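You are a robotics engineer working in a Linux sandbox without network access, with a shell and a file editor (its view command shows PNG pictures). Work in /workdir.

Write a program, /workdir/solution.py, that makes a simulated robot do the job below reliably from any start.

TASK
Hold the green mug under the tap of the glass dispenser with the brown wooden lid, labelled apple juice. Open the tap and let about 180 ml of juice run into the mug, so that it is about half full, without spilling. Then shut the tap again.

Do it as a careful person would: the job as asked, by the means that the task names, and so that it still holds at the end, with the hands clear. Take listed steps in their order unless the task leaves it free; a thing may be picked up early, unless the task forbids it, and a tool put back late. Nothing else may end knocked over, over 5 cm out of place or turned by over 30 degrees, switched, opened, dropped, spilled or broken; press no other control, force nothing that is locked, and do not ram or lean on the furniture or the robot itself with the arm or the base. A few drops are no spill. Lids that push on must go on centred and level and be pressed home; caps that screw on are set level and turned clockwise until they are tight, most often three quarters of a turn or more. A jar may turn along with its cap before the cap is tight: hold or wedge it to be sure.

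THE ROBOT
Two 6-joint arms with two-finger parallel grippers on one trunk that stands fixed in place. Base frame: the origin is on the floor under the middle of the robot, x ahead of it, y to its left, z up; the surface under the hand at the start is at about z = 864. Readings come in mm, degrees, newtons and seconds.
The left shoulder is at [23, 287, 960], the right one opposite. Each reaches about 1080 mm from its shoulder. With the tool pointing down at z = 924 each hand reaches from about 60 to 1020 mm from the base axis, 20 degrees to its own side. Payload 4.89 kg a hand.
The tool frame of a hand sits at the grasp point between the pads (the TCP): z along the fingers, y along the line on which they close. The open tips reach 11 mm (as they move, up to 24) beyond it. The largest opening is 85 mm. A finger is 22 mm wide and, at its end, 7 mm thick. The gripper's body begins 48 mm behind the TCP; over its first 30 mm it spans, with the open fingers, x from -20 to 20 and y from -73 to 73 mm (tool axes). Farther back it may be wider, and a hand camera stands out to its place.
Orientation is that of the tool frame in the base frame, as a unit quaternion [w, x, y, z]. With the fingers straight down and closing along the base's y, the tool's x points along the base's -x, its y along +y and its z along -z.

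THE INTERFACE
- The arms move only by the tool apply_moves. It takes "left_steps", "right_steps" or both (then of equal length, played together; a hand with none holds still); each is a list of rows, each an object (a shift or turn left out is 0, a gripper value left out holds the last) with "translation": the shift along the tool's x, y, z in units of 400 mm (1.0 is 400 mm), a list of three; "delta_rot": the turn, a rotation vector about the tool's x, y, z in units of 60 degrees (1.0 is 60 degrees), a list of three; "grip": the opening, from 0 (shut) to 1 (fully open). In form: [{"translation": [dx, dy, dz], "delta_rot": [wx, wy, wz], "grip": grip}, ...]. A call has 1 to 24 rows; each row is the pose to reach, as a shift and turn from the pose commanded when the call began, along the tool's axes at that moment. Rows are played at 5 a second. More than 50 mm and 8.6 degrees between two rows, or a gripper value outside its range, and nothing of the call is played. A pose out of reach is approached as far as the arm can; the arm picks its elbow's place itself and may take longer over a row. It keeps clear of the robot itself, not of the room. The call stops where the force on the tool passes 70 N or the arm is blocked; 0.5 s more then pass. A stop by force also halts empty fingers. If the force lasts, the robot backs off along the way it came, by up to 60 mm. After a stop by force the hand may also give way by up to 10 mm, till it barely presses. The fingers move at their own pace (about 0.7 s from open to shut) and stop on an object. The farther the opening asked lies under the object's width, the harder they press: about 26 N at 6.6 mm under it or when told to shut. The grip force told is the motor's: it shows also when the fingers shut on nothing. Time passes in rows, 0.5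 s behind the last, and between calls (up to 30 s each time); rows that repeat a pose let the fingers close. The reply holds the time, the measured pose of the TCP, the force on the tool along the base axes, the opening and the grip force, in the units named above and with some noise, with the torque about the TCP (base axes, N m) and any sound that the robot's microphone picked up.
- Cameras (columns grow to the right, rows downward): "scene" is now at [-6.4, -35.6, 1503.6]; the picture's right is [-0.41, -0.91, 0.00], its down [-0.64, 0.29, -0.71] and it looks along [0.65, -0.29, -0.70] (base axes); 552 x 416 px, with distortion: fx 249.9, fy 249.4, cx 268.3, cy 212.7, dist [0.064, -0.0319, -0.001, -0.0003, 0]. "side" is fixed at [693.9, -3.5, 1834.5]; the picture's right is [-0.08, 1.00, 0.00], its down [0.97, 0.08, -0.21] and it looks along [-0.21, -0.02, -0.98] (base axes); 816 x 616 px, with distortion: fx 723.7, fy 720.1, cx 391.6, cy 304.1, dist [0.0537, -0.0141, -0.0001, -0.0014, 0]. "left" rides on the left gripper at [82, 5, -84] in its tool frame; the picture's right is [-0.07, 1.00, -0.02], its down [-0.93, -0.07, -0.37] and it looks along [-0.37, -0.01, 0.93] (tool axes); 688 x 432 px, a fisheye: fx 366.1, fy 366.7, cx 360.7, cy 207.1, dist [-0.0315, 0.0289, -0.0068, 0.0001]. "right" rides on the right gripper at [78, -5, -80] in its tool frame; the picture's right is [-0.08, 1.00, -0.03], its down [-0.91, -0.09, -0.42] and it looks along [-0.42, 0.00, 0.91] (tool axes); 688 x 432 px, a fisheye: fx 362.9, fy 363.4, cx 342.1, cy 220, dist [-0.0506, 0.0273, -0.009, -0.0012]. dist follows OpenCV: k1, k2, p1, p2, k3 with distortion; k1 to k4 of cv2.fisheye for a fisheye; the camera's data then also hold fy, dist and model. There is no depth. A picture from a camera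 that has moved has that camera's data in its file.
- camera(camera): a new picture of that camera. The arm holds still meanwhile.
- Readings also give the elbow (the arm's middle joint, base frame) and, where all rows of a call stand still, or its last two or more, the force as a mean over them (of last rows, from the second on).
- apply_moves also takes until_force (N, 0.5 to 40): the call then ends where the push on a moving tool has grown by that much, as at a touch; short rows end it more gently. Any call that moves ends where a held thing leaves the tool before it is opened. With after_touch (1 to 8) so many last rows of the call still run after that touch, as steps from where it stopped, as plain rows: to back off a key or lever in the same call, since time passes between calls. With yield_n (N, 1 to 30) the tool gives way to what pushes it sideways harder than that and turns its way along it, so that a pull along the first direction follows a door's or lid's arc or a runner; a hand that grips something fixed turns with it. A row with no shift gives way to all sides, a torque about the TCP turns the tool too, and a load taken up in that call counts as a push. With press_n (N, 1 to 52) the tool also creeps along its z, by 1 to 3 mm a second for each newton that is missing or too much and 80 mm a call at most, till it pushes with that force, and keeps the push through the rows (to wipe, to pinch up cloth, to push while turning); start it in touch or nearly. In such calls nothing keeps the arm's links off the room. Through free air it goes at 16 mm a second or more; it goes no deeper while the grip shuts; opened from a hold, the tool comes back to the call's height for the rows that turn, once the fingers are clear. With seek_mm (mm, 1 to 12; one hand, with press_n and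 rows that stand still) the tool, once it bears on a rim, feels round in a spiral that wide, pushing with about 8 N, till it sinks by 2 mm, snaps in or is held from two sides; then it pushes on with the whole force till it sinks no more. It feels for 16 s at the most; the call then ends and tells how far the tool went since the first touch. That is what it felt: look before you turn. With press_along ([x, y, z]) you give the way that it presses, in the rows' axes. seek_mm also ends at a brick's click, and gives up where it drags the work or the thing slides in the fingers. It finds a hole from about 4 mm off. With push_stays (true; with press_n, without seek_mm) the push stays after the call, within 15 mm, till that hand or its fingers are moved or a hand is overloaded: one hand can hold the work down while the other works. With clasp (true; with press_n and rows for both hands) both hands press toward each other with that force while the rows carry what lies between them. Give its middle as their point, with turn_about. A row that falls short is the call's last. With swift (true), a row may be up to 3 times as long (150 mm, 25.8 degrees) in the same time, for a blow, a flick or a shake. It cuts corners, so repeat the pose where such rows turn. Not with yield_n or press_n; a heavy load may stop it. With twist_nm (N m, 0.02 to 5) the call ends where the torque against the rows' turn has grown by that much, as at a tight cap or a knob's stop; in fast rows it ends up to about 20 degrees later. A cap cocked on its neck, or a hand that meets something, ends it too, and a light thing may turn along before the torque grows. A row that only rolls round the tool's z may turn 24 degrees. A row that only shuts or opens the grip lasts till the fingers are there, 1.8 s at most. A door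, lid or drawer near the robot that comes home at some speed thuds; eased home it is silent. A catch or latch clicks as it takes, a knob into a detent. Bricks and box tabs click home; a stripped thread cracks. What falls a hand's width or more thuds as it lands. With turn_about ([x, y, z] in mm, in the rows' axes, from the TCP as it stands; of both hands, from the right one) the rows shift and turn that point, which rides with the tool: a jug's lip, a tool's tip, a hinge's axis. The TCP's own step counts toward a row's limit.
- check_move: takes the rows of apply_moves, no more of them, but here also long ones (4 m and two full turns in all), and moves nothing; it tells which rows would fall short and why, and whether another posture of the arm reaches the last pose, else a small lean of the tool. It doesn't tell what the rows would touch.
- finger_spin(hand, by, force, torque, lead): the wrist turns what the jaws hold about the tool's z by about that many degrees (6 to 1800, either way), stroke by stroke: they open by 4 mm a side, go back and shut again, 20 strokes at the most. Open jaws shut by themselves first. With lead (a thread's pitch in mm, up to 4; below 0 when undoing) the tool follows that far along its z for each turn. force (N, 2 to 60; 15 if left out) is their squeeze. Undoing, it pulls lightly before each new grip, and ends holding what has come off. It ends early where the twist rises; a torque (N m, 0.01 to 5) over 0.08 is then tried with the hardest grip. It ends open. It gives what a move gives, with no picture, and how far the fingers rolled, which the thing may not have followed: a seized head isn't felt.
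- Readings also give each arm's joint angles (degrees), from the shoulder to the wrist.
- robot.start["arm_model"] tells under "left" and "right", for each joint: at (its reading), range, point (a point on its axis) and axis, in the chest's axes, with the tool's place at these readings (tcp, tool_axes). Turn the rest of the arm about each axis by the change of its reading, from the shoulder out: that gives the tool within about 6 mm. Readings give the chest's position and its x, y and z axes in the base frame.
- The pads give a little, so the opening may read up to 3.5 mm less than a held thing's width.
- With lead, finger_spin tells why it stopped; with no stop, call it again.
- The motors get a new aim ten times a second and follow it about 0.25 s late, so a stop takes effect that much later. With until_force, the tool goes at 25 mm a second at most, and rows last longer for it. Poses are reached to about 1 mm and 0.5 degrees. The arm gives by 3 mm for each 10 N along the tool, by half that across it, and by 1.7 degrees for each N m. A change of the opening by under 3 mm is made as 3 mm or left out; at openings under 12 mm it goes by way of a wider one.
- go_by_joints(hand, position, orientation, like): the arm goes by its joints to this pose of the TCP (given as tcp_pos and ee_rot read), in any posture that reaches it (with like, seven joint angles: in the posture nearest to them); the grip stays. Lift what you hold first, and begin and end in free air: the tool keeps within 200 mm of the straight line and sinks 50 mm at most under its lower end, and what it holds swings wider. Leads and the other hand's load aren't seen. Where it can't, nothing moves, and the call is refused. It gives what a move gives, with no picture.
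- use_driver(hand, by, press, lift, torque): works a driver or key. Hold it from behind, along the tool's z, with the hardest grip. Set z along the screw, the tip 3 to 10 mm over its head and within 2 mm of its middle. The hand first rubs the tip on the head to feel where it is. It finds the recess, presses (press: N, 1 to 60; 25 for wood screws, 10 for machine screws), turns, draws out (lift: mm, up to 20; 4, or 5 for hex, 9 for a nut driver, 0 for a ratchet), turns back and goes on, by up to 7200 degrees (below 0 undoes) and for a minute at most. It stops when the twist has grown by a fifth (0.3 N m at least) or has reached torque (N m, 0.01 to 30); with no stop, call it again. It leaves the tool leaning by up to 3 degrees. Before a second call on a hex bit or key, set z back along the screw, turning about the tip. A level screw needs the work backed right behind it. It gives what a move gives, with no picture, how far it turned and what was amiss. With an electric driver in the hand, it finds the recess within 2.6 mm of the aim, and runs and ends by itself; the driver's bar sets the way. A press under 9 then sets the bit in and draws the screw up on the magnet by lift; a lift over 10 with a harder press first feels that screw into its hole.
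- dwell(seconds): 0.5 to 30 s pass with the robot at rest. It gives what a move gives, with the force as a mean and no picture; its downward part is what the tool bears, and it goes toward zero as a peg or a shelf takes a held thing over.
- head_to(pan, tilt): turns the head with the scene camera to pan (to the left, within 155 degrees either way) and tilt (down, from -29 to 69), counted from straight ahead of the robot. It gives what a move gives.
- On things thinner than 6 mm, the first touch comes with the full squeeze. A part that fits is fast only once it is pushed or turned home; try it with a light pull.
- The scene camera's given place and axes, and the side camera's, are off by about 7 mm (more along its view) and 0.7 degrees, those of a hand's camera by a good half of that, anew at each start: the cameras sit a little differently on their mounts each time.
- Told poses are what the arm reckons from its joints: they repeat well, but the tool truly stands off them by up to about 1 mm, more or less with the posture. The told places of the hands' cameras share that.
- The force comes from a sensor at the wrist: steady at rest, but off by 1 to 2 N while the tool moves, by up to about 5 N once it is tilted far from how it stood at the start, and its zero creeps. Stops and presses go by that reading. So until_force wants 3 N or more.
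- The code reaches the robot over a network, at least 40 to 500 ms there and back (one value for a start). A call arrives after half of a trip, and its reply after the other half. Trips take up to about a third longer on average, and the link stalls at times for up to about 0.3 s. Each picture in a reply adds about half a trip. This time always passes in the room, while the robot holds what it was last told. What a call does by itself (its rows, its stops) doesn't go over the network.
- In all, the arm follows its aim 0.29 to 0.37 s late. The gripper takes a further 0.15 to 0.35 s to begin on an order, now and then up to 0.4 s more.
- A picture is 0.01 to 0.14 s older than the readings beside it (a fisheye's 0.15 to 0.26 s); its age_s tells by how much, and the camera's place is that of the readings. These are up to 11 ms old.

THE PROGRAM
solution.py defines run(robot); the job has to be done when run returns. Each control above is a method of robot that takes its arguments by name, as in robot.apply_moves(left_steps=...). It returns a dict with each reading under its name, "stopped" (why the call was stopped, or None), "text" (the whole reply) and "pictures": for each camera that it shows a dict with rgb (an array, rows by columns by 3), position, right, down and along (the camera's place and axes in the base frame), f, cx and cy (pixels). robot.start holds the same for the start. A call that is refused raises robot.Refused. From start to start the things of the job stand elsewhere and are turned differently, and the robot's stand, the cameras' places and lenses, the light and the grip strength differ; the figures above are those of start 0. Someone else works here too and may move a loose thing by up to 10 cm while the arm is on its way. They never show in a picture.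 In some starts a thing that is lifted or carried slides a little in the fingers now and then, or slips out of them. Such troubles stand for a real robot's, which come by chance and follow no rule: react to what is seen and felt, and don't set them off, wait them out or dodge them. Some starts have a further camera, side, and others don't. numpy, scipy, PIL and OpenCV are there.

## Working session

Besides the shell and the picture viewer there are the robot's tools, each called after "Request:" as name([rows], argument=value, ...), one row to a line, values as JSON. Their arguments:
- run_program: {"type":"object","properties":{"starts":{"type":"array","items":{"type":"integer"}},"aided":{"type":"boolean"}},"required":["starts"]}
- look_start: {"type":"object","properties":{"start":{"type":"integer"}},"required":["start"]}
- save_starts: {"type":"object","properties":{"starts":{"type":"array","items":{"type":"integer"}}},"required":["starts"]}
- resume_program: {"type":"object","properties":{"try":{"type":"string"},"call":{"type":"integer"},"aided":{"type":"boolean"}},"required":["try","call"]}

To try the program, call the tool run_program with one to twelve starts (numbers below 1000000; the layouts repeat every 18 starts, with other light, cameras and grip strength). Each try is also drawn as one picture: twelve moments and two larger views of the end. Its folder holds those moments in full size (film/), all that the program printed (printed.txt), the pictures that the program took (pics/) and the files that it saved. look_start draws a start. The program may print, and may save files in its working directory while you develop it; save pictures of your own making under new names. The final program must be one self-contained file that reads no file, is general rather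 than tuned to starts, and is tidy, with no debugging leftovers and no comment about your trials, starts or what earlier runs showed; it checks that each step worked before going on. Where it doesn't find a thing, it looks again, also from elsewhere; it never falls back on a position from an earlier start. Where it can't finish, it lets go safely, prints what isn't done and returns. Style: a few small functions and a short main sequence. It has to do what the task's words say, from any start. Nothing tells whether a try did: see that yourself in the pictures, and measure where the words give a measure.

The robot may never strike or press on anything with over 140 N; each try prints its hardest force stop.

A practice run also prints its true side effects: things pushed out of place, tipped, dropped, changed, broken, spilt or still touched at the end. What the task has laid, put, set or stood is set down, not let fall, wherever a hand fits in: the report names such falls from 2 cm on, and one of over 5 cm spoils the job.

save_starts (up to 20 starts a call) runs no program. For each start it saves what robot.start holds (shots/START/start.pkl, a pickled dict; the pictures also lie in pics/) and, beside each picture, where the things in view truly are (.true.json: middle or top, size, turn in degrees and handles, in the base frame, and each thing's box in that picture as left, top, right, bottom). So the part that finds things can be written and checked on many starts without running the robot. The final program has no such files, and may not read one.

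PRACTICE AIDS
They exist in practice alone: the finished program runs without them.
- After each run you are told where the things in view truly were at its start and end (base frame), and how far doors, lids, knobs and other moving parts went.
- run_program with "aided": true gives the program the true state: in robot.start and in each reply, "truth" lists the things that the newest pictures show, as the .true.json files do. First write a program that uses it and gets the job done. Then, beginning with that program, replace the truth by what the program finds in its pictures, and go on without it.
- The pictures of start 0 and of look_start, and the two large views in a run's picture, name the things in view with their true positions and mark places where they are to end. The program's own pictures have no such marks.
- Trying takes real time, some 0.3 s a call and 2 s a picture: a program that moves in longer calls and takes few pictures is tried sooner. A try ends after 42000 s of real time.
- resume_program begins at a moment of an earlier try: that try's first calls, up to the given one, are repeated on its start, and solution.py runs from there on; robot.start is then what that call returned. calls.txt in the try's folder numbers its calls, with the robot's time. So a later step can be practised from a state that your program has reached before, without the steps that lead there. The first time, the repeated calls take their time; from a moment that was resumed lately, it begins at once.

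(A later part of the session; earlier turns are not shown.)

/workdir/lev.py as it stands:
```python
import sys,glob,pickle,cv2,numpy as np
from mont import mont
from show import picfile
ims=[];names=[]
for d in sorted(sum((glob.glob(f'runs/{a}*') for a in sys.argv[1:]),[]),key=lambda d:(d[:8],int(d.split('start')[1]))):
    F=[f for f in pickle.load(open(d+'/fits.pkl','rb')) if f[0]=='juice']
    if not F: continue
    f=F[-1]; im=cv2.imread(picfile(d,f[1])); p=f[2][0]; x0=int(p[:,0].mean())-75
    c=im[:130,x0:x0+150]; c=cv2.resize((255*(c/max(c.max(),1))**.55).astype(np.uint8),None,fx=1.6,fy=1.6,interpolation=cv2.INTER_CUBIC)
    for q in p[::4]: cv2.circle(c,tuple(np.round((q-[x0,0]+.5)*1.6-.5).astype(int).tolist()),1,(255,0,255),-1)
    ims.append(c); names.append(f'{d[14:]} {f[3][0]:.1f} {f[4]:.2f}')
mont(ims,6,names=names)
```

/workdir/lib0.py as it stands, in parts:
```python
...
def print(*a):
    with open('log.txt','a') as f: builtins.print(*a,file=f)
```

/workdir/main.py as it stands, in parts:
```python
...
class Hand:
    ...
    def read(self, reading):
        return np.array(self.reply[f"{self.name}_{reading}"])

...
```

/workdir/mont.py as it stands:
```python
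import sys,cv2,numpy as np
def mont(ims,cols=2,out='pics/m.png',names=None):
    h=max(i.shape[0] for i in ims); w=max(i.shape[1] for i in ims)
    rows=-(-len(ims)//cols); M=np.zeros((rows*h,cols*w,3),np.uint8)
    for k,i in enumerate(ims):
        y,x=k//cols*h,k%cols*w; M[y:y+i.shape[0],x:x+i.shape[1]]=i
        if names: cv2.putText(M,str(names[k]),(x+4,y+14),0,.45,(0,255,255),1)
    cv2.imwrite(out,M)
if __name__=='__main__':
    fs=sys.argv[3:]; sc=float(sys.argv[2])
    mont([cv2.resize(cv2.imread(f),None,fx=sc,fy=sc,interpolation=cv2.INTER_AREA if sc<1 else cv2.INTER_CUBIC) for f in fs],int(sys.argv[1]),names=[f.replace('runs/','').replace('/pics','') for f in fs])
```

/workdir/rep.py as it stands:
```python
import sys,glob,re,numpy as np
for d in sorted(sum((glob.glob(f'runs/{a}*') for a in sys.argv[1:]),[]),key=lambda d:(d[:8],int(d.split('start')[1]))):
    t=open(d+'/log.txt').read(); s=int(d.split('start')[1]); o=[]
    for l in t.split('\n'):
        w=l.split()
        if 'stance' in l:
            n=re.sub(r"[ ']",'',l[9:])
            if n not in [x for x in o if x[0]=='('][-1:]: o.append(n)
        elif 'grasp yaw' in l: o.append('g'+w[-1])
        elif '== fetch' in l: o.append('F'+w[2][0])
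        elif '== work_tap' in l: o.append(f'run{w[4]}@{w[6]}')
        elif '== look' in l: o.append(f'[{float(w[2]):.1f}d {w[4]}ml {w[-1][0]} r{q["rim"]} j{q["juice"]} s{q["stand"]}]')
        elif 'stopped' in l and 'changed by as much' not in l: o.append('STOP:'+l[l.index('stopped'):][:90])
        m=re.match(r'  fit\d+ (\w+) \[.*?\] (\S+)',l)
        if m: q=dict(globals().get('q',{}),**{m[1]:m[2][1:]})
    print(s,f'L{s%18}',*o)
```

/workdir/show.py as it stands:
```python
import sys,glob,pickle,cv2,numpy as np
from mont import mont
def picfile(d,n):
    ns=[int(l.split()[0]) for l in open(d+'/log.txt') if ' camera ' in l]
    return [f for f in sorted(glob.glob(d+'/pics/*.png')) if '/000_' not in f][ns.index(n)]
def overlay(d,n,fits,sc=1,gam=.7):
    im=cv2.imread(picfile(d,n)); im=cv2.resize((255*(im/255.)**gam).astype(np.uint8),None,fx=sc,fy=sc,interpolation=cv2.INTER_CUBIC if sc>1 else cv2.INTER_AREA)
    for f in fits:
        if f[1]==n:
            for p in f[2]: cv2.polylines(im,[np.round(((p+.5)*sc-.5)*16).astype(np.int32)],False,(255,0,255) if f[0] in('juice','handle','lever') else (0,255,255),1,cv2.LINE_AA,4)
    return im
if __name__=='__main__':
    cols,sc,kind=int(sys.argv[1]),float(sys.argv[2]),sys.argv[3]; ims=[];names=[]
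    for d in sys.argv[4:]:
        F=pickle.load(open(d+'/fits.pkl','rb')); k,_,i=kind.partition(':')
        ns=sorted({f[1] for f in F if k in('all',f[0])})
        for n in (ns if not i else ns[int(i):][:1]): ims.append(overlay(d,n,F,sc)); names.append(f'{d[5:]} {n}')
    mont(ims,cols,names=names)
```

Request:
run_program(starts=[264,270,273,274,275,276,280,281,284,286,287,279], aided=true)

```text
start 264: the program ran to its end; ended at 131 s after 66 calls; force stops 0; side effects: none; picture: runs/029_start264/film.png
truly, at the start (base frame, mm): mug middle [437.0, -208.0, 911.0], turned 145.0 degrees; water filter tap middle [600.0, 138.0, 1072.0], turned to 0.0 degrees (shut 0.0, open 60.0); juice dispenser lid middle [675.0, -253.0, 1237.0], turned -120.0 degrees; juice dispenser tap middle [584.0, -201.0, 1072.0], turned to 0.0 degrees (shut 0.0, open 60.0); filter upper tank middle [703.0, 99.0, 1196.0], turned -111.0 degrees; juice glass middle [402.0, 15.0, 915.0], turned -172.0 degrees; juice dispenser middle [652.0, -240.0, 1045.0], turned -120.0 degrees; juice glass middle [385.0, -84.0, 915.0], turned -174.0 degrees; water jug middle [440.0, 228.0, 950.0], turned -145.0 degrees; granola dispenser crank middle [625.0, -605.0, 1059.0], turned to 0.0 degrees (shut 0.0, open 360.0); mini cherry jam middle [430.0, -409.0, 891.0], turned -74.0 degrees; mini cherry jam middle [379.0, -407.0, 891.0], turned -74.0 degrees; water filter middle [677.0, 109.0, 1005.0], turned -111.0 degrees; mini apricot jam middle [428.0, -481.0, 891.0], turned -108.0 degrees; mini apricot jam middle [378.0, -479.0, 891.0], turned -90.0 degrees; mini honey middle [375.0, -548.0, 891.0], turned -66.0 degrees
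truly, at the end (base frame, mm): mug middle [562.0, -185.0, 911.0], turned 66.0 degrees; juice dispenser lid middle [674.0, -253.0, 1237.0], turned -120.0 degrees; juice dispenser tap middle [583.0, -201.0, 1072.0], turned to 0.0 degrees (shut 0.0, open 60.0); water filter tap middle [600.0, 138.0, 1072.0], turned to 0.0 degrees (shut 0.0, open 60.0); juice dispenser middle [651.0, -240.0, 1045.0], turned -120.0 degrees; water jug middle [440.0, 228.0, 950.0], turned -145.0 degrees; filter upper tank middle [703.0, 99.0, 1196.0], turned -111.0 degrees; granola dispenser lid middle [700.0, -611.0, 1367.0], turned -95.0 degrees; mini cherry jam middle [379.0, -407.0, 891.0], turned -74.0 degrees; mini cherry jam middle [430.0, -409.0, 891.0], turned -74.0 degrees
truly, parts that move: water filter tap turns from 0 (shut) to 60 (open) degrees: 0 at the start, 0 to 0 on the way, 0 at the end; juice dispenser tap turns from 0 (shut) to 60 (open) degrees: 0 at the start, 0 to 25.9 on the way, 0 at the end; granola dispenser crank turns from 0 (shut) to 360 (open) degrees: 0 at the start, 0 to 0 on the way, 0 at the end; maple syrup pump slides from 0 (shut) to 13 (open) mm: -0 at the start, -0 to -0 on the way, -0 at the end; buffet top drawer slides from 0 (shut) to 380 (open) mm: -0 at the start, -0 to -0 on the way, -0 at the end
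Done: about 170 ml are in the mug, the tap is shut.

start 270: the program ran to its end; ended at 164 s after 89 calls; force stops 0; side effects: none; picture: runs/029_start270/film.png
truly, at the start (base frame, mm): mug middle [612.0, -56.0, 910.0], turned -85.0 degrees; juice glass middle [544.0, 180.0, 914.0], turned -150.0 degrees; juice glass middle [545.0, 73.0, 914.0], turned -129.0 degrees; water filter tap middle [706.0, 268.0, 1072.0], turned to 0.0 degrees (shut 0.0, open 60.0)
truly, at the end (base frame, mm): mug middle [716.0, -63.0, 910.0], turned -115.0 degrees; water filter tap middle [706.0, 268.0, 1072.0], turned to 0.0 degrees (shut 0.0, open 60.0); water jug middle [566.0, 357.0, 950.0], turned -138.0 degrees
truly, parts that move: water filter tap turns from 0 (shut) to 60 (open) degrees: 0 at the start, 0 to 0 on the way, 0 at the end; juice dispenser tap turns from 0 (shut) to 60 (open) degrees: 0 at the start, 0 to 25.4 on the way, 0 at the end; maple syrup pump slides from 0 (shut) to 13 (open) mm: -0 at the start, -0 to -0 on the way, -0 at the end; granola dispenser crank turns from 0 (shut) to 360 (open) degrees: 0 at the start, 0 to 0 on the way, 0 at the end; buffet top drawer slides from 0 (shut) to 380 (open) mm: 0 at the start, 0 to 0 on the way, 0 at the end
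Done: about 170 ml are in the mug, the tap is shut.

start 273: the program ran to its end; ended at 127 s after 72 calls; force stops 0; side effects: none; picture: runs/029_start273/film.png
truly, at the start (base frame, mm): mug middle [661.0, 62.0, 898.0], turned -135.0 degrees; juice glass middle [669.0, 263.0, 902.0], turned -160.0 degrees; juice glass middle [653.0, 168.0, 902.0], turned -144.0 degrees; water filter tap middle [862.0, 345.0, 1059.0], turned to 0.0 degrees (shut 0.0, open 60.0)
truly, at the end (base frame, mm): mug middle [841.0, 170.0, 898.0], turned -166.0 degrees
truly, parts that move: water filter tap turns from 0 (shut) to 60 (open) degrees: 0 at the start, 0 to 0 on the way, 0 at the end; juice dispenser tap turns from 0 (shut) to 60 (open) degrees: 0 at the start, 0 to 25 on the way, 0 at the end; maple syrup pump slides from 0 (shut) to 13 (open) mm: -0 at the start, -0 to -0 on the way, -0 at the end; granola dispenser crank turns from 0 (shut) to 360 (open) degrees: 0 at the start, 0 to 0 on the way, 0 at the end; buffet top drawer slides from 0 (shut) to 380 (open) mm: 0 at the start, 0 to 0 on the way, 0 at the end
Done: about 169 ml are in the mug, the tap is shut.

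start 274: the program ran to its end; ended at 143 s after 76 calls; force stops 0; side effects: none; picture: runs/029_start274/film.png
truly, at the start (base frame, mm): mug middle [619.0, -255.0, 898.0], turned 13.0 degrees; juice glass middle [644.0, 3.0, 902.0], turned -154.0 degrees; juice glass middle [623.0, -87.0, 902.0], turned -148.0 degrees; water jug middle [647.0, 150.0, 938.0], turned -134.0 degrees; water filter tap middle [812.0, -10.0, 1060.0], turned to 0.0 degrees (shut 0.0, open 60.0); mini cherry jam middle [631.0, -498.0, 878.0], turned -48.0 degrees; mini cherry jam middle [677.0, -477.0, 878.0], turned -48.0 degrees; mini apricot jam middle [660.0, -563.0, 878.0], turned -65.0 degrees; filter upper tank middle [921.0, 9.0, 1183.0], turned -80.0 degrees
truly, at the end (base frame, mm): mug middle [827.0, -224.0, 898.0], turned -81.0 degrees
truly, parts that move: water filter tap turns from 0 (shut) to 60 (open) degrees: 0 at the start, 0 to 0 on the way, 0 at the end; juice dispenser tap turns from 0 (shut) to 60 (open) degrees: 0 at the start, 0 to 25.5 on the way, 0 at the end; maple syrup pump slides from 0 (shut) to 13 (open) mm: -0 at the start, -0 to -0 on the way, -0 at the end; granola dispenser crank turns from 0 (shut) to 360 (open) degrees: 0 at the start, 0 to 0 on the way, 0 at the end; buffet top drawer slides from 0 (shut) to 380 (open) mm: 75 at the start, 75 to 75 on the way, 75 at the end
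Done: about 176 ml are in the mug, the tap is shut.

start 275: the program ran to its end; ended at 178 s after 87 calls; force stops 0; side effects: none; picture: runs/029_start275/film.png
truly, at the start (base frame, mm): mug middle [386.0, -12.0, 912.0], turned 18.0 degrees; filter upper tank middle [562.0, 306.0, 1197.0], turned -141.0 degrees; juice dispenser tap middle [535.0, 43.0, 1073.0], turned to 0.0 degrees (shut 0.0, open 60.0); water filter middle [545.0, 328.0, 1005.0], turned -141.0 degrees; juice dispenser lid middle [613.0, -27.0, 1238.0], turned -132.0 degrees; water filter tap middle [493.0, 392.0, 1073.0], turned to 0.0 degrees (shut 0.0, open 60.0); juice dispenser middle [593.0, -9.0, 1045.0], turned -132.0 degrees; juice glass middle [383.0, 223.0, 916.0], turned -154.0 degrees; juice glass middle [373.0, 120.0, 916.0], turned -153.0 degrees; maple syrup pump middle [650.0, -180.0, 1043.0], slid to -0.0 (shut 0.0, open 13.0); granola dispenser crank middle [560.0, -362.0, 1060.0], turned to 0.0 degrees (shut 0.0, open 360.0); water jug middle [352.0, 466.0, 951.0], turned -143.0 degrees; mini cherry jam middle [426.0, -225.0, 892.0], turned -115.0 degrees; mini apricot jam middle [377.0, -278.0, 892.0], turned -132.0 degrees; mini cherry jam middle [463.0, -260.0, 892.0], turned -115.0 degrees; mini apricot jam middle [413.0, -313.0, 892.0], turned -150.0 degrees
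truly, at the end (base frame, mm): mug middle [518.0, 54.0, 912.0], turned 31.0 degrees; filter upper tank middle [562.0, 306.0, 1197.0], turned -141.0 degrees; granola dispenser lid middle [636.0, -366.0, 1368.0], turned -93.0 degrees; water filter tap middle [493.0, 392.0, 1073.0], turned to 0.0 degrees (shut 0.0, open 60.0); granola dispenser crank middle [560.0, -362.0, 1060.0], turned to 0.0 degrees (shut 0.0, open 360.0); water filter middle [545.0, 328.0, 1005.0], turned -141.0 degrees; corn flakes dispenser lid middle [622.0, -615.0, 1368.0], turned -93.0 degrees; juice dispenser lid middle [611.0, -26.0, 1238.0], turned -132.0 degrees; juice dispenser tap middle [534.0, 43.0, 1073.0], turned to 0.0 degrees (shut 0.0, open 60.0); water jug middle [352.0, 466.0, 951.0], turned -143.0 degrees; maple syrup pump middle [650.0, -180.0, 1043.0], slid to -0.0 (shut 0.0, open 13.0); juice glass middle [383.0, 223.0, 916.0], turned -154.0 degrees; corn flakes dispenser crank middle [547.0, -611.0, 1060.0], turned to 0.0 degrees (shut 0.0, open 360.0); mini apricot jam middle [413.0, -313.0, 892.0], turned -150.0 degrees; mini apricot jam middle [377.0, -278.0, 892.0], turned -132.0 degrees; mini honey middle [367.0, -364.0, 892.0], turned -145.0 degrees
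truly, parts that move: juice dispenser tap turns from 0 (shut) to 60 (open) degrees: 0 at the start, 0 to 24.7 on the way, 0 at the end; water filter tap turns from 0 (shut) to 60 (open) degrees: 0 at the start, 0 to 0 on the way, 0 at the end; maple syrup pump slides from 0 (shut) to 13 (open) mm: -0 at the start, -0 to -0 on the way, -0 at the end; granola dispenser crank turns from 0 (shut) to 360 (open) degrees: 0 at the start, 0 to 0 on the way, 0 at the end; corn flakes dispenser crank turns from 0 (shut) to 360 (open) degrees: 0 at the start, 0 to 0 on the way, 0 at the end; buffet top drawer slides from 0 (shut) to 380 (open) mm: 0 at the start, 0 to 0 on the way, 0 at the end
Done: about 183 ml are in the mug, the tap is shut.

start 276: the program ran to its end; ended at 152 s after 84 calls; force stops 0; side effects: none; picture: runs/029_start276/film.png
truly, at the start (base frame, mm): mug middle [798.0, 185.0, 912.0], turned 97.0 degrees; juice glass middle [696.0, 351.0, 916.0], turned 179.0 degrees; juice glass middle [684.0, 232.0, 916.0], turned 177.0 degrees; water filter tap middle [879.0, 426.0, 1074.0], turned to 0.0 degrees (shut 0.0, open 60.0)
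truly, at the end (base frame, mm): mug middle [893.0, 18.0, 912.0], turned 31.0 degrees
truly, parts that move: water filter tap turns from 0 (shut) to 60 (open) degrees: 0 at the start, 0 to 0 on the way, 0 at the end; juice dispenser tap turns from 0 (shut) to 60 (open) degrees: 0 at the start, 0 to 25.7 on the way, 0 at the end; granola dispenser crank turns from 0 (shut) to 360 (open) degrees: 0 at the start, 0 to 0 on the way, 0 at the end; maple syrup pump slides from 0 (shut) to 13 (open) mm: -0 at the start, -0 to -0 on the way, -0 at the end; buffet top drawer slides from 0 (shut) to 380 (open) mm: 74.2 at the start, 74.2 to 74.2 on the way, 74.2 at the end
Done: about 181 ml are in the mug, the tap is shut.

start 280: the program ran to its end; ended at 175 s after 88 calls; force stops 0; side effects: none; picture: runs/029_start280/film.png
truly, at the start (base frame, mm): mug middle [448.0, 150.0, 913.0], turned 63.0 degrees; mini apricot jam middle [474.0, -67.0, 894.0], turned -79.0 degrees; mini cherry jam middle [461.0, 4.0, 894.0], turned -62.0 degrees; mini honey middle [486.0, -135.0, 894.0], turned -54.0 degrees; juice dispenser lid middle [733.0, 248.0, 1239.0], turned -23.0 degrees; mini apricot jam middle [523.0, -58.0, 894.0], turned -96.0 degrees; mini cherry jam middle [511.0, 13.0, 894.0], turned -62.0 degrees; mini honey middle [537.0, -126.0, 894.0], turned -92.0 degrees; mini plum jam middle [501.0, -204.0, 894.0], turned -78.0 degrees; jam tray middle [517.0, -94.0, 877.0], turned -79.0 degrees; mini plum jam middle [552.0, -195.0, 894.0], turned -66.0 degrees; water filter tap middle [599.0, 509.0, 1075.0], turned to 0.0 degrees (shut 0.0, open 60.0); juice dispenser tap middle [692.0, 151.0, 1075.0], turned to 0.0 degrees (shut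 0.0, open 60.0); granola dispenser crank middle [758.0, -126.0, 1061.0], turned to 0.0 degrees (shut 0.0, open 360.0); juice glass middle [421.0, 371.0, 917.0], turned -168.0 degrees; juice dispenser middle [723.0, 223.0, 1047.0], turned -23.0 degrees
truly, at the end (base frame, mm): mug middle [679.0, 134.0, 913.0], turned 58.0 degrees; juice dispenser lid middle [733.0, 244.0, 1239.0], turned -20.0 degrees; water filter tap middle [599.0, 509.0, 1075.0], turned to 0.0 degrees (shut 0.0, open 60.0); juice glass middle [421.0, 371.0, 917.0], turned -168.0 degrees; filter upper tank middle [668.0, 595.0, 1198.0], turned -39.0 degrees; juice dispenser tap middle [693.0, 148.0, 1075.0], turned to 0.0 degrees (shut 0.0, open 60.0); juice dispenser middle [723.0, 221.0, 1047.0], turned -22.0 degrees; juice glass middle [401.0, 478.0, 917.0], turned 132.0 degrees
truly, parts that move: water filter tap turns from 0 (shut) to 60 (open) degrees: 0 at the start, 0 to 0 on the way, 0 at the end; juice dispenser tap turns from 0 (shut) to 60 (open) degrees: 0 at the start, 0 to 23.5 on the way, 0 at the end; granola dispenser crank turns from 0 (shut) to 360 (open) degrees: 0 at the start, 0 to 0 on the way, 0 at the end; maple syrup pump slides from 0 (shut) to 13 (open) mm: -0 at the start, -0 to -0 on the way, -0 at the end; buffet top drawer slides from 0 (shut) to 380 (open) mm: 0 at the start, 0 to 0 on the way, 0 at the end
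Done: about 181 ml are in the mug, the tap is shut.

start 281: the program ran to its end; ended at 158 s after 88 calls; force stops 0; side effects: none; picture: runs/029_start281/film.png
truly, at the start (base frame, mm): mug middle [867.0, 123.0, 904.0], turned 131.0 degrees
truly, at the end (base frame, mm): mug middle [899.0, -117.0, 904.0], turned 138.0 degrees
truly, parts that move: juice dispenser tap turns from 0 (shut) to 60 (open) degrees: 0 at the start, 0 to 22.6 on the way, 0 at the end; granola dispenser crank turns from 0 (shut) to 360 (open) degrees: 0 at the start, 0 to 0 on the way, 0 at the end; maple syrup pump slides from 0 (shut) to 13 (open) mm: -0 at the start, -0 to -0 on the way, -0 at the end; water filter tap turns from 0 (shut) to 60 (open) degrees: 0 at the start, 0 to 0 on the way, 0 at the end; buffet top drawer slides from 0 (shut) to 380 (open) mm: 0 at the start, 0 to 0 on the way, 0 at the end
Done: about 181 ml are in the mug, the tap is shut.

start 284: the program ran to its end; ended at 128 s after 71 calls; force stops 0; side effects: none; picture: runs/029_start284/film.png
truly, at the start (base frame, mm): mug middle [449.0, 20.0, 911.0], turned -52.0 degrees; juice dispenser lid middle [686.0, 45.0, 1237.0], turned -43.0 degrees; water filter tap middle [633.0, 322.0, 1073.0], turned to 0.0 degrees (shut 0.0, open 60.0); juice dispenser tap middle [614.0, -32.0, 1073.0], turned to 0.0 degrees (shut 0.0, open 60.0); juice dispenser middle [667.0, 25.0, 1045.0], turned -43.0 degrees; juice glass middle [412.0, 238.0, 915.0], turned -157.0 degrees; filter upper tank middle [742.0, 327.0, 1196.0], turned -87.0 degrees; granola dispenser crank middle [658.0, -338.0, 1059.0], turned to 0.0 degrees (shut 0.0, open 360.0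); granola dispenser lid middle [734.0, -340.0, 1367.0], turned -92.0 degrees; juice glass middle [396.0, 329.0, 915.0], turned -133.0 degrees; water filter middle [715.0, 326.0, 1005.0], turned -87.0 degrees; mini apricot jam middle [461.0, -300.0, 892.0], turned -123.0 degrees; mini cherry jam middle [501.0, -240.0, 892.0], turned -106.0 degrees; mini honey middle [421.0, -356.0, 892.0], turned -99.0 degrees; mini apricot jam middle [502.0, -328.0, 892.0], turned -141.0 degrees; mini cherry jam middle [543.0, -268.0, 892.0], turned -106.0 degrees
truly, at the end (base frame, mm): mug middle [581.0, -57.0, 911.0], turned -111.0 degrees; water filter tap middle [633.0, 322.0, 1073.0], turned to 0.0 degrees (shut 0.0, open 60.0); granola dispenser lid middle [734.0, -340.0, 1367.0], turned -92.0 degrees; granola dispenser crank middle [658.0, -338.0, 1059.0], turned to 0.0 degrees (shut 0.0, open 360.0); filter upper tank middle [742.0, 327.0, 1196.0], turned -87.0 degrees; juice glass middle [396.0, 329.0, 915.0], turned -133.0 degrees; juice dispenser lid middle [686.0, 44.0, 1237.0], turned -44.0 degrees; juice glass middle [412.0, 238.0, 915.0], turned -157.0 degrees; mini honey middle [421.0, -356.0, 892.0], turned -99.0 degrees; mini apricot jam middle [461.0, -300.0, 892.0], turned -123.0 degrees; mini plum jam middle [384.0, -416.0, 892.0], turned -123.0 degrees; mini honey middle [464.0, -386.0, 892.0], turned -137.0 degrees; corn flakes dispenser lid middle [727.0, -590.0, 1367.0], turned -92.0 degrees; mini apricot jam middle [502.0, -328.0, 892.0], turned -141.0 degrees; juice dispenser tap middle [615.0, -30.0, 1073.0], turned to 0.0 degrees (shut 0.0, open 60.0); mini plum jam middle [426.0, -445.0, 892.0], turned -110.0 degrees
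truly, parts that move: water filter tap turns from 0 (shut) to 60 (open) degrees: 0 at the start, 0 to 0 on the way, 0 at the end; juice dispenser tap turns from 0 (shut) to 60 (open) degrees: 0 at the start, 0 to 25.2 on the way, 0 at the end; granola dispenser crank turns from 0 (shut) to 360 (open) degrees: 0 at the start, 0 to 0 on the way, 0 at the end; maple syrup pump slides from 0 (shut) to 13 (open) mm: -0 at the start, -0 to -0 on the way, -0 at the end; buffet top drawer slides from 0 (shut) to 380 (open) mm: 29.7 at the start, 29.7 to 29.7 on the way, 29.7 at the end
Done: about 182 ml are in the mug, the tap is shut.

start 286: the program ran to its end; ended at 176 s after 85 calls; force stops 0; side effects: none; picture: runs/029_start286/film.png
truly, at the start (base frame, mm): mug middle [908.0, -24.0, 899.0], turned -141.0 degrees
truly, at the end (base frame, mm): mug middle [984.0, 169.0, 899.0], turned -88.0 degrees; water jug middle [586.0, 363.0, 938.0], turned -99.0 degrees
truly, parts that move: juice dispenser tap turns from 0 (shut) to 60 (open) degrees: 0 at the start, 0 to 24.3 on the way, 0 at the end; water filter tap turns from 0 (shut) to 60 (open) degrees: 0 at the start, 0 to 0 on the way, 0 at the end; maple syrup pump slides from 0 (shut) to 13 (open) mm: -0 at the start, -0 to -0 on the way, -0 at the end; granola dispenser crank turns from 0 (shut) to 360 (open) degrees: 0 at the start, 0 to 0 on the way, 0 at the end; buffet top drawer slides from 0 (shut) to 380 (open) mm: 0 at the start, 0 to 0 on the way, 0 at the end
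Done: about 167 ml are in the mug, the tap is shut.

start 287: the program ran to its end; ended at 154 s after 83 calls; force stops 0; side effects: none; picture: runs/029_start287/film.png
truly, at the start (base frame, mm): mug middle [359.0, -46.0, 900.0], turned 117.0 degrees; juice dispenser tap middle [598.0, 5.0, 1062.0], turned to 0.0 degrees (shut 0.0, open 60.0); filter upper tank middle [671.0, 252.0, 1185.0], turned -119.0 degrees; water filter tap middle [575.0, 305.0, 1062.0], turned to 0.0 degrees (shut 0.0, open 60.0); juice dispenser lid middle [699.0, -23.0, 1226.0], turned -105.0 degrees; water filter middle [647.0, 265.0, 994.0], turned -119.0 degrees; juice dispenser middle [674.0, -16.0, 1034.0], turned -105.0 degrees; juice glass middle [501.0, 108.0, 904.0], turned -133.0 degrees; juice glass middle [495.0, 208.0, 904.0], turned 143.0 degrees; mini cherry jam middle [421.0, -268.0, 880.0], turned -43.0 degrees; mini cherry jam middle [466.0, -243.0, 880.0], turned -43.0 degrees; water jug middle [408.0, 446.0, 940.0], turned -137.0 degrees; mini apricot jam middle [457.0, -330.0, 880.0], turned -60.0 degrees
truly, at the end (base frame, mm): mug middle [579.0, 8.0, 900.0], turned 39.0 degrees; water filter tap middle [575.0, 305.0, 1062.0], turned to 0.0 degrees (shut 0.0, open 60.0); filter upper tank middle [671.0, 252.0, 1185.0], turned -119.0 degrees; granola dispenser lid middle [774.0, -353.0, 1356.0], turned -87.0 degrees; water filter middle [647.0, 265.0, 994.0], turned -119.0 degrees; water jug middle [408.0, 446.0, 940.0], turned -137.0 degrees; granola dispenser crank middle [698.0, -356.0, 1048.0], turned to 0.0 degrees (shut 0.0, open 360.0); mini cherry jam middle [421.0, -268.0, 880.0], turned -43.0 degrees; mini apricot jam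 middle [457.0, -330.0, 880.0], turned -60.0 degrees; juice dispenser lid middle [698.0, -23.0, 1226.0], turned -105.0 degrees
truly, parts that move: juice dispenser tap turns from 0 (shut) to 60 (open) degrees: 0 at the start, 0 to 24.3 on the way, 0 at the end; water filter tap turns from 0 (shut) to 60 (open) degrees: 0 at the start, 0 to 0 on the way, 0 at the end; granola dispenser crank turns from 0 (shut) to 360 (open) degrees: 0 at the start, 0 to 0 on the way, 0 at the end; maple syrup pump slides from 0 (shut) to 13 (open) mm: -0 at the start, -0 to -0 on the way, -0 at the end; buffet top drawer slides from 0 (shut) to 380 (open) mm: 0 at the start, 0 to 0 on the way, 0 at the end
Done: about 182 ml are in the mug, the tap is shut.

start 279: the program ran to its end; ended at 130 s after 68 calls; force stops 0; side effects: none; picture: runs/029_start279/film.png
truly, at the start (base frame, mm): mug middle [450.0, -17.0, 910.0], turned 19.0 degrees; water filter tap middle [620.0, 344.0, 1071.0], turned to 0.0 degrees (shut 0.0, open 60.0); filter upper tank middle [721.0, 300.0, 1195.0], turned -114.0 degrees; juice glass middle [470.0, 157.0, 914.0], turned 132.0 degrees; juice glass middle [476.0, 277.0, 914.0], turned -148.0 degrees; juice dispenser tap middle [679.0, 9.0, 1071.0], turned to 0.0 degrees (shut 0.0, open 60.0); water filter middle [696.0, 311.0, 1003.0], turned -114.0 degrees; juice dispenser lid middle [758.0, -59.0, 1236.0], turned -131.0 degrees; water jug middle [486.0, 426.0, 949.0], turned -139.0 degrees; mini cherry jam middle [509.0, -243.0, 889.0], turned -75.0 degrees; mini cherry jam middle [560.0, -245.0, 889.0], turned -74.0 degrees; juice dispenser middle [738.0, -42.0, 1043.0], turned -131.0 degrees; mini apricot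 jam middle [506.0, -315.0, 889.0], turned -91.0 degrees
truly, at the end (base frame, mm): mug middle [658.0, 25.0, 910.0], turned 27.0 degrees; water filter tap middle [620.0, 344.0, 1071.0], turned to 0.0 degrees (shut 0.0, open 60.0); filter upper tank middle [721.0, 300.0, 1195.0], turned -114.0 degrees; water jug middle [486.0, 426.0, 949.0], turned -139.0 degrees; juice glass middle [476.0, 277.0, 914.0], turned -148.0 degrees; water filter middle [696.0, 311.0, 1003.0], turned -114.0 degrees; mini apricot jam middle [506.0, -315.0, 889.0], turned -91.0 degrees; granola dispenser lid middle [823.0, -385.0, 1366.0], turned -89.0 degrees
truly, parts that move: water filter tap turns from 0 (shut) to 60 (open) degrees: 0 at the start, 0 to 0 on the way, 0 at the end; juice dispenser tap turns from 0 (shut) to 60 (open) degrees: 0 at the start, 0 to 25.7 on the way, 0 at the end; maple syrup pump slides from 0 (shut) to 13 (open) mm: -0 at the start, -0 to -0 on the way, -0 at the end; granola dispenser crank turns from 0 (shut) to 360 (open) degrees: 0 at the start, 0 to 0 on the way, 0 at the end; buffet top drawer slides from 0 (shut) to 380 (open) mm: 0 at the start, 0 to 0 on the way, 0 at the end
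Done: about 184 ml are in the mug, the tap is shut.
```

```bash
cd /workdir && python3 rep.py 029 && python3 lev.py 029
```

```text
264 L12 (-1,B,40,18)(1,0,60) gR88 gR89 FT [-0.5d 0ml T r.47 j.55 s.57] run180@- [-0.4d 170ml T r.48 j.90 s.58]
270 L0 (-1,B,50,18)(1,10,60) gR42 gR46 gR48 FF gR40 FT [-1.7d 0ml T r.47 j.55 s.55] run179@- [-1.7d 170ml T r.42 j.64 s.57]
273 L3 (-1,B,60,10)(1,10,60) gR47 (-1,B,60,18)(1,10,60) gR43 FT [-1.1d 0ml T r.59 j.41 s.58] run160@- [-0.9d 169ml T r.57 j.85 s.57]
274 L4 (-1,B,60,18)(1,10,45) gR-5 (-1,B,60,18)(1,10,50) gR-15 gR118 FT [-0.4d 0ml T r.64 j.44 s.62] run180@- [-0.3d 176ml T r.66 j.92 s.62]
275 L5 (-1,B,50,18)(1,10,55) gR5 gR-0 gR-7 FT [-2.0d 0ml T r.47 j.39 s.57] run163@- [-1.2d 163ml T r.43 j.88 s.57] [-1.2d 158ml T r.43 j.85 s.57] run176@- [-1.2d 183ml T r.46 j.83 s.59]
276 L6 (1,B,-40,18)(-1,0,60) gL35 gL62 FT [-0.1d 0ml T r.44 j.48 s.58] run180@- [0.1d 164ml T r.43 j.78 s.59] [0.3d 162ml T r.45 j.79 s.59] run178@- [1.1d 181ml T r.46 j.81 s.59]
279 L9 (-1,B,40,18)(1,0,60) gR-8 gR-5 FT [-0.2d 0ml T r.48 j.56 s.61] run178@- [0.3d 184ml T r.49 j.66 s.61]
280 L10 (1,B,-40,18)(-1,0,60) gL35 gL32 gL30 FT [2.4d 0ml T r.37 j.46 s.62] run149@- [2.4d 161ml T r.40 j.80 s.63] [2.5d 160ml T r.40 j.79 s.62] run179@- [2.4d 181ml T r.41 j.82 s.63]
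281 L11 (1,B,-40,18)(-1,0,60) gL-63 gL-65 FT [0.7d 0ml T r.51 j.44 s.57] run132@- [0.5d 142ml T r.47 j.65 s.56] [0.7d 138ml T r.47 j.65 s.56] run176@- [-0.1d 181ml T r.50 j.53 s.56]
284 L14 (-1,B,30,18)(1,-10,60) gR85 (1,B,-40,18)(-1,0,60) gL64 FT [-0.6d 0ml T r.50 j.34 s.60] run176@- [-0.2d 182ml T r.50 j.65 s.60]
286 L16 (-1,H,60,10)(1,10,50) gR18>40 (-1,H,60,10)(1,10,55) gR8>80 FT gRh80 FT [-1.6d 0ml T r.79 j.41 s.63] run168@- [-0.9d 167ml T r.80 j.92 s.61]
287 L17 (-1,B,50,18)(1,10,60) gR103 (-1,B,40,18)(1,0,60) gR101 FT [-0.9d 0ml T r.52 j.43 s.60] run180@- [-0.8d 159ml T r.49 j.92 s.57] [-0.4d 161ml T r.49 j.92 s.57] run183@- [-0.5d 182ml T r.49 j.92 s.62]
```

View /workdir/pics/m.png

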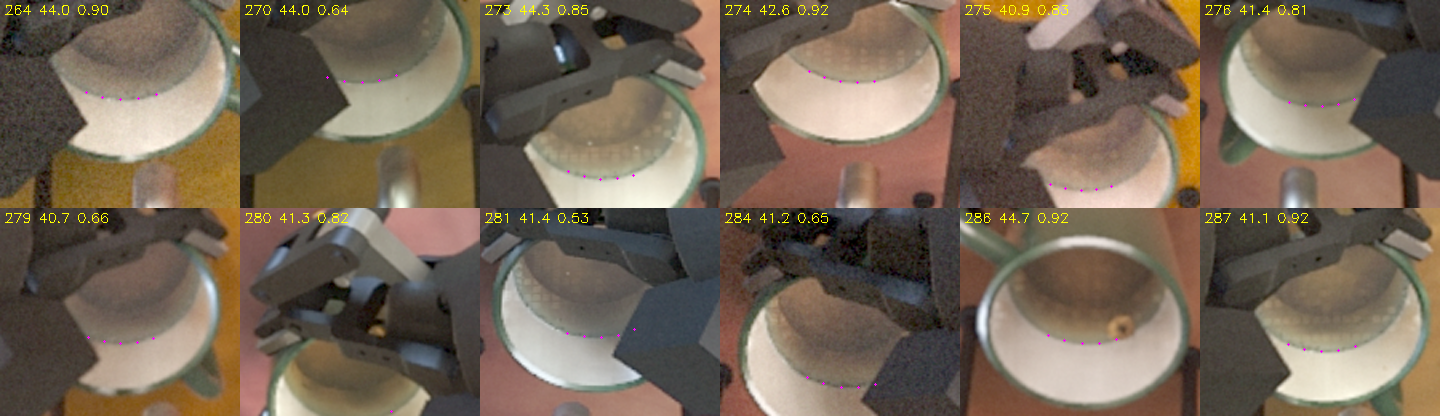

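```bash
cd /workdir && cp main.py solution.py && python3 - <<'EOF'
import ast,re
src=open('solution.py').read(); t=ast.parse(src)
names=[n.name for n in ast.walk(t) if isinstance(n,(ast.FunctionDef,ast.ClassDef))]
names+=[x.id for n in t.body if isinstance(n,ast.Assign) for x in ast.walk(n.targets[0]) if isinstance(x,ast.Name)]
names+=[(a.asname or a.name) for n in t.body if isinstance(n,(ast.Import,ast.ImportFrom)) for a in n.names]
print('unused:',[n for n in names if len(re.findall(r'\b'+n+r'\b',src))<2])
print('longest line',max(map(len,src.split('\n'))),'lines',src.count('\n'), 'truth' in src, 'open(' in src)
print('longest functions',sorted(((n.end_lineno-n.lineno+1,n.name) for n in ast.walk(t) if isinstance(n,ast.FunctionDef)))[-4:])
EOF
sed -n '/^class Counter/,/def fetch_mug/p' solution.py
```

```text
unused: []
longest line 120 lines 768 False False
longest functions [(17, '__init__'), (17, 'work_tap'), (18, 'let_run'), (24, 'plan_stance')]
class Counter:
    """Where the things on the counter stand."""

    def __init__(self, view):
        self.across = fit(partial(edge_outline, COUNTER_HEIGHT), [view], [0, 400], [70, 350])[0][0]
        top = grid([750, 0, COUNTER_HEIGHT], (550, 800), 8)
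        lids = likely_places(lid_outline, view, top + (PIVOT_HEIGHT + LID_UP) * UP)
        fits = [fit(dispenser_outline, [view], [*(lid - LID_UP * UP), self.across], [50, 30, 15, 80]) for lid in lids]
        self.dispenser, dispenser_match = max(fits, key=lambda found: found[1])
        mugs = search(mug_outline, view, top + MUG_HEIGHT * UP, [30, 30, 20])
        _, self.mug, mug_match = cheapest((norm(mug - self.dispenser[:3]) / 3000 - greenness(view, mug) / 5 - quality,
                                           mug, quality) for mug, quality in mugs)
        self.handle, _ = scan(partial(handle_outline, self.mug), [view], -180, 180)
        beside = [*(self.dispenser[:3] + 310 * heading(self.across + 90)), self.across]
        self.to_water_filter = fit(stand_outline, [view], beside, [110, 110, 3, 70])[0] - self.dispenser
        self.glassware = [balls(line(foot + radius * UP, foot + (height - 0.7 * radius) * UP, 2), 1.3 * radius)
                          for radius, height in (GLASS, JUG)
                          for foot, quality in search(partial(glass_outline, radius, height), view, top, 10)
                          if quality > 0.6 and norm((foot - self.mug)[:2]) > MUG_RADIUS + radius]
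        self.found = mug_match > 0.45 and dispenser_match > 0.45

    def obstacles(self):
        return np.vstack([dispenser_balls(self.dispenser, 140, 0), rack_balls(self.dispenser, self.across),
                          dispenser_balls(self.dispenser + self.to_water_filter, 190, 28), *self.glassware])

    def measure_dispenser(self, views, spread):
        dispenser, quality = fit(stand_outline, views, self.dispenser, spread)
        if quality < 0.35:
            raise Trouble("the dispenser was not seen where it was expected")
        self.dispenser = dispenser

    def find_mug(self, views):
        """Look for the mug round where it last stood, and tell whether it was found."""
        nearby = grid([*self.mug[:2], self.dispenser[2] - PIVOT_HEIGHT + MUG_HEIGHT], (280, 280), 4)
        mug, quality = search(mug_outline, views[-1], nearby, [12, 12, 3])[0]
        if quality > 0.38:
            self.mug, self.handle = mug, scan(partial(handle_outline, mug), views, -180, 180)[0]
        return quality > 0.38

    def confirm_mug(self, overview, close_view):
        """Measure the mug in both views, and tell whether it still stands in the second as it did in the first."""
        self.mug, _ = fit(mug_outline, [overview, close_view], self.mug, 5)
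        handle, quality = scan(partial(handle_outline, self.mug), [close_view], -180, 180)
        turned = quality > 0.45 and abs(wrapped(handle - self.handle)) > 25
        return match(mug_outline, [close_view], self.mug) > 0.2 and not turned


class Job:
    def __init__(self, robot):
        self.robot, self.hands = robot, {side: Hand(robot, side) for side in (LEFT, RIGHT)}
        self.opener, self.holder = self.hands.values()
        self.holding = self.placed = self.tap_open = False
        self.amount = self.time_open = 0

    def head_views(self):
        for pan, tilt in ((0, 40), (25, 32), (-25, 32), (0, 55)):
            self.robot.head_to(pan=pan, tilt=tilt)
            yield View(self.robot.camera(camera="scene")["pictures"]["scene"])

    def survey(self):
        for view in self.head_views():
            self.counter = Counter(view)
            if self.counter.found:
                return
        raise Trouble("the upright mug and the juice dispenser were not both found")

    def obstacles(self, hand):
        other_arm, _ = arm_balls(-hand.side, self.hands[-hand.side].pose)
        return np.vstack([self.counter.obstacles(), other_arm, balls(self.counter.mug - 40 * UP, 55)])

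    def way(self, hand, pose):
        there = norm(pose.position - hand.pose.position) < 8
        return [] if there else plan_way(hand.side, hand.pose, pose, self.obstacles(hand))

    def look_from(self, hand, pose):
        hand.go(self.way(hand, pose))
        return hand.look()

    def take_stance(self):
        """Share the work out between the hands, and plan the next carry of the mug."""
        dispenser, scene = self.counter.dispenser, (self.counter.mug, self.counter.handle, self.counter.obstacles())
        (side, grip, *hold), (opener, *self.pinch) = plan_stance(dispenser, *scene)
        goal = grip.under_spout(dispenser, *hold)
        side, self.grip, self.grasp, self.end = plan_carry(side, grip, goal, *scene)
        self.holder, self.opener, self.last_carry = self.hands[side], self.hands[opener], self.end is goal

    def at_lever(self, angle=0):
        return on_lever(self.counter.dispenser, *self.pinch, angle)

    def inspect_dispenser(self):
        """Measure the dispenser from two places close by."""
        self.take_stance()
        views = []
        for distance, spread in ((130, [45, 45, 30, 12]), (0, [12, 12, 10, 5])):
            pose = before_lever(self.counter.dispenser, *self.pinch)
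            views.append(self.look_from(self.opener, pose.shifted(-distance * heading(pose.yaw))))
            self.counter.measure_dispenser(views, spread)

    def approach_mug(self):
        """Bring the open hand before the mug, wherever that stands now, and give the pose that grasps it."""
        counter, views = self.counter, []
        for higher in np.outer([0, 25, 50, 10, 35], UP):
            hand = self.make_room()
            overview = self.look_from(hand, plan_overview(hand.side, counter.mug + higher, self.obstacles(hand)))
            if counter.find_mug([*views, overview]):
                self.take_stance()
                views = [self.look_from(self.make_room(), self.grasp.backed(80).shifted(higher))]
                if counter.confirm_mug(overview, *views):
                    return self.grip.on(counter.mug, self.grasp.yaw)
        raise Trouble("the mug was not seen standing where it was expected")

    def fetch_mug(self):
```

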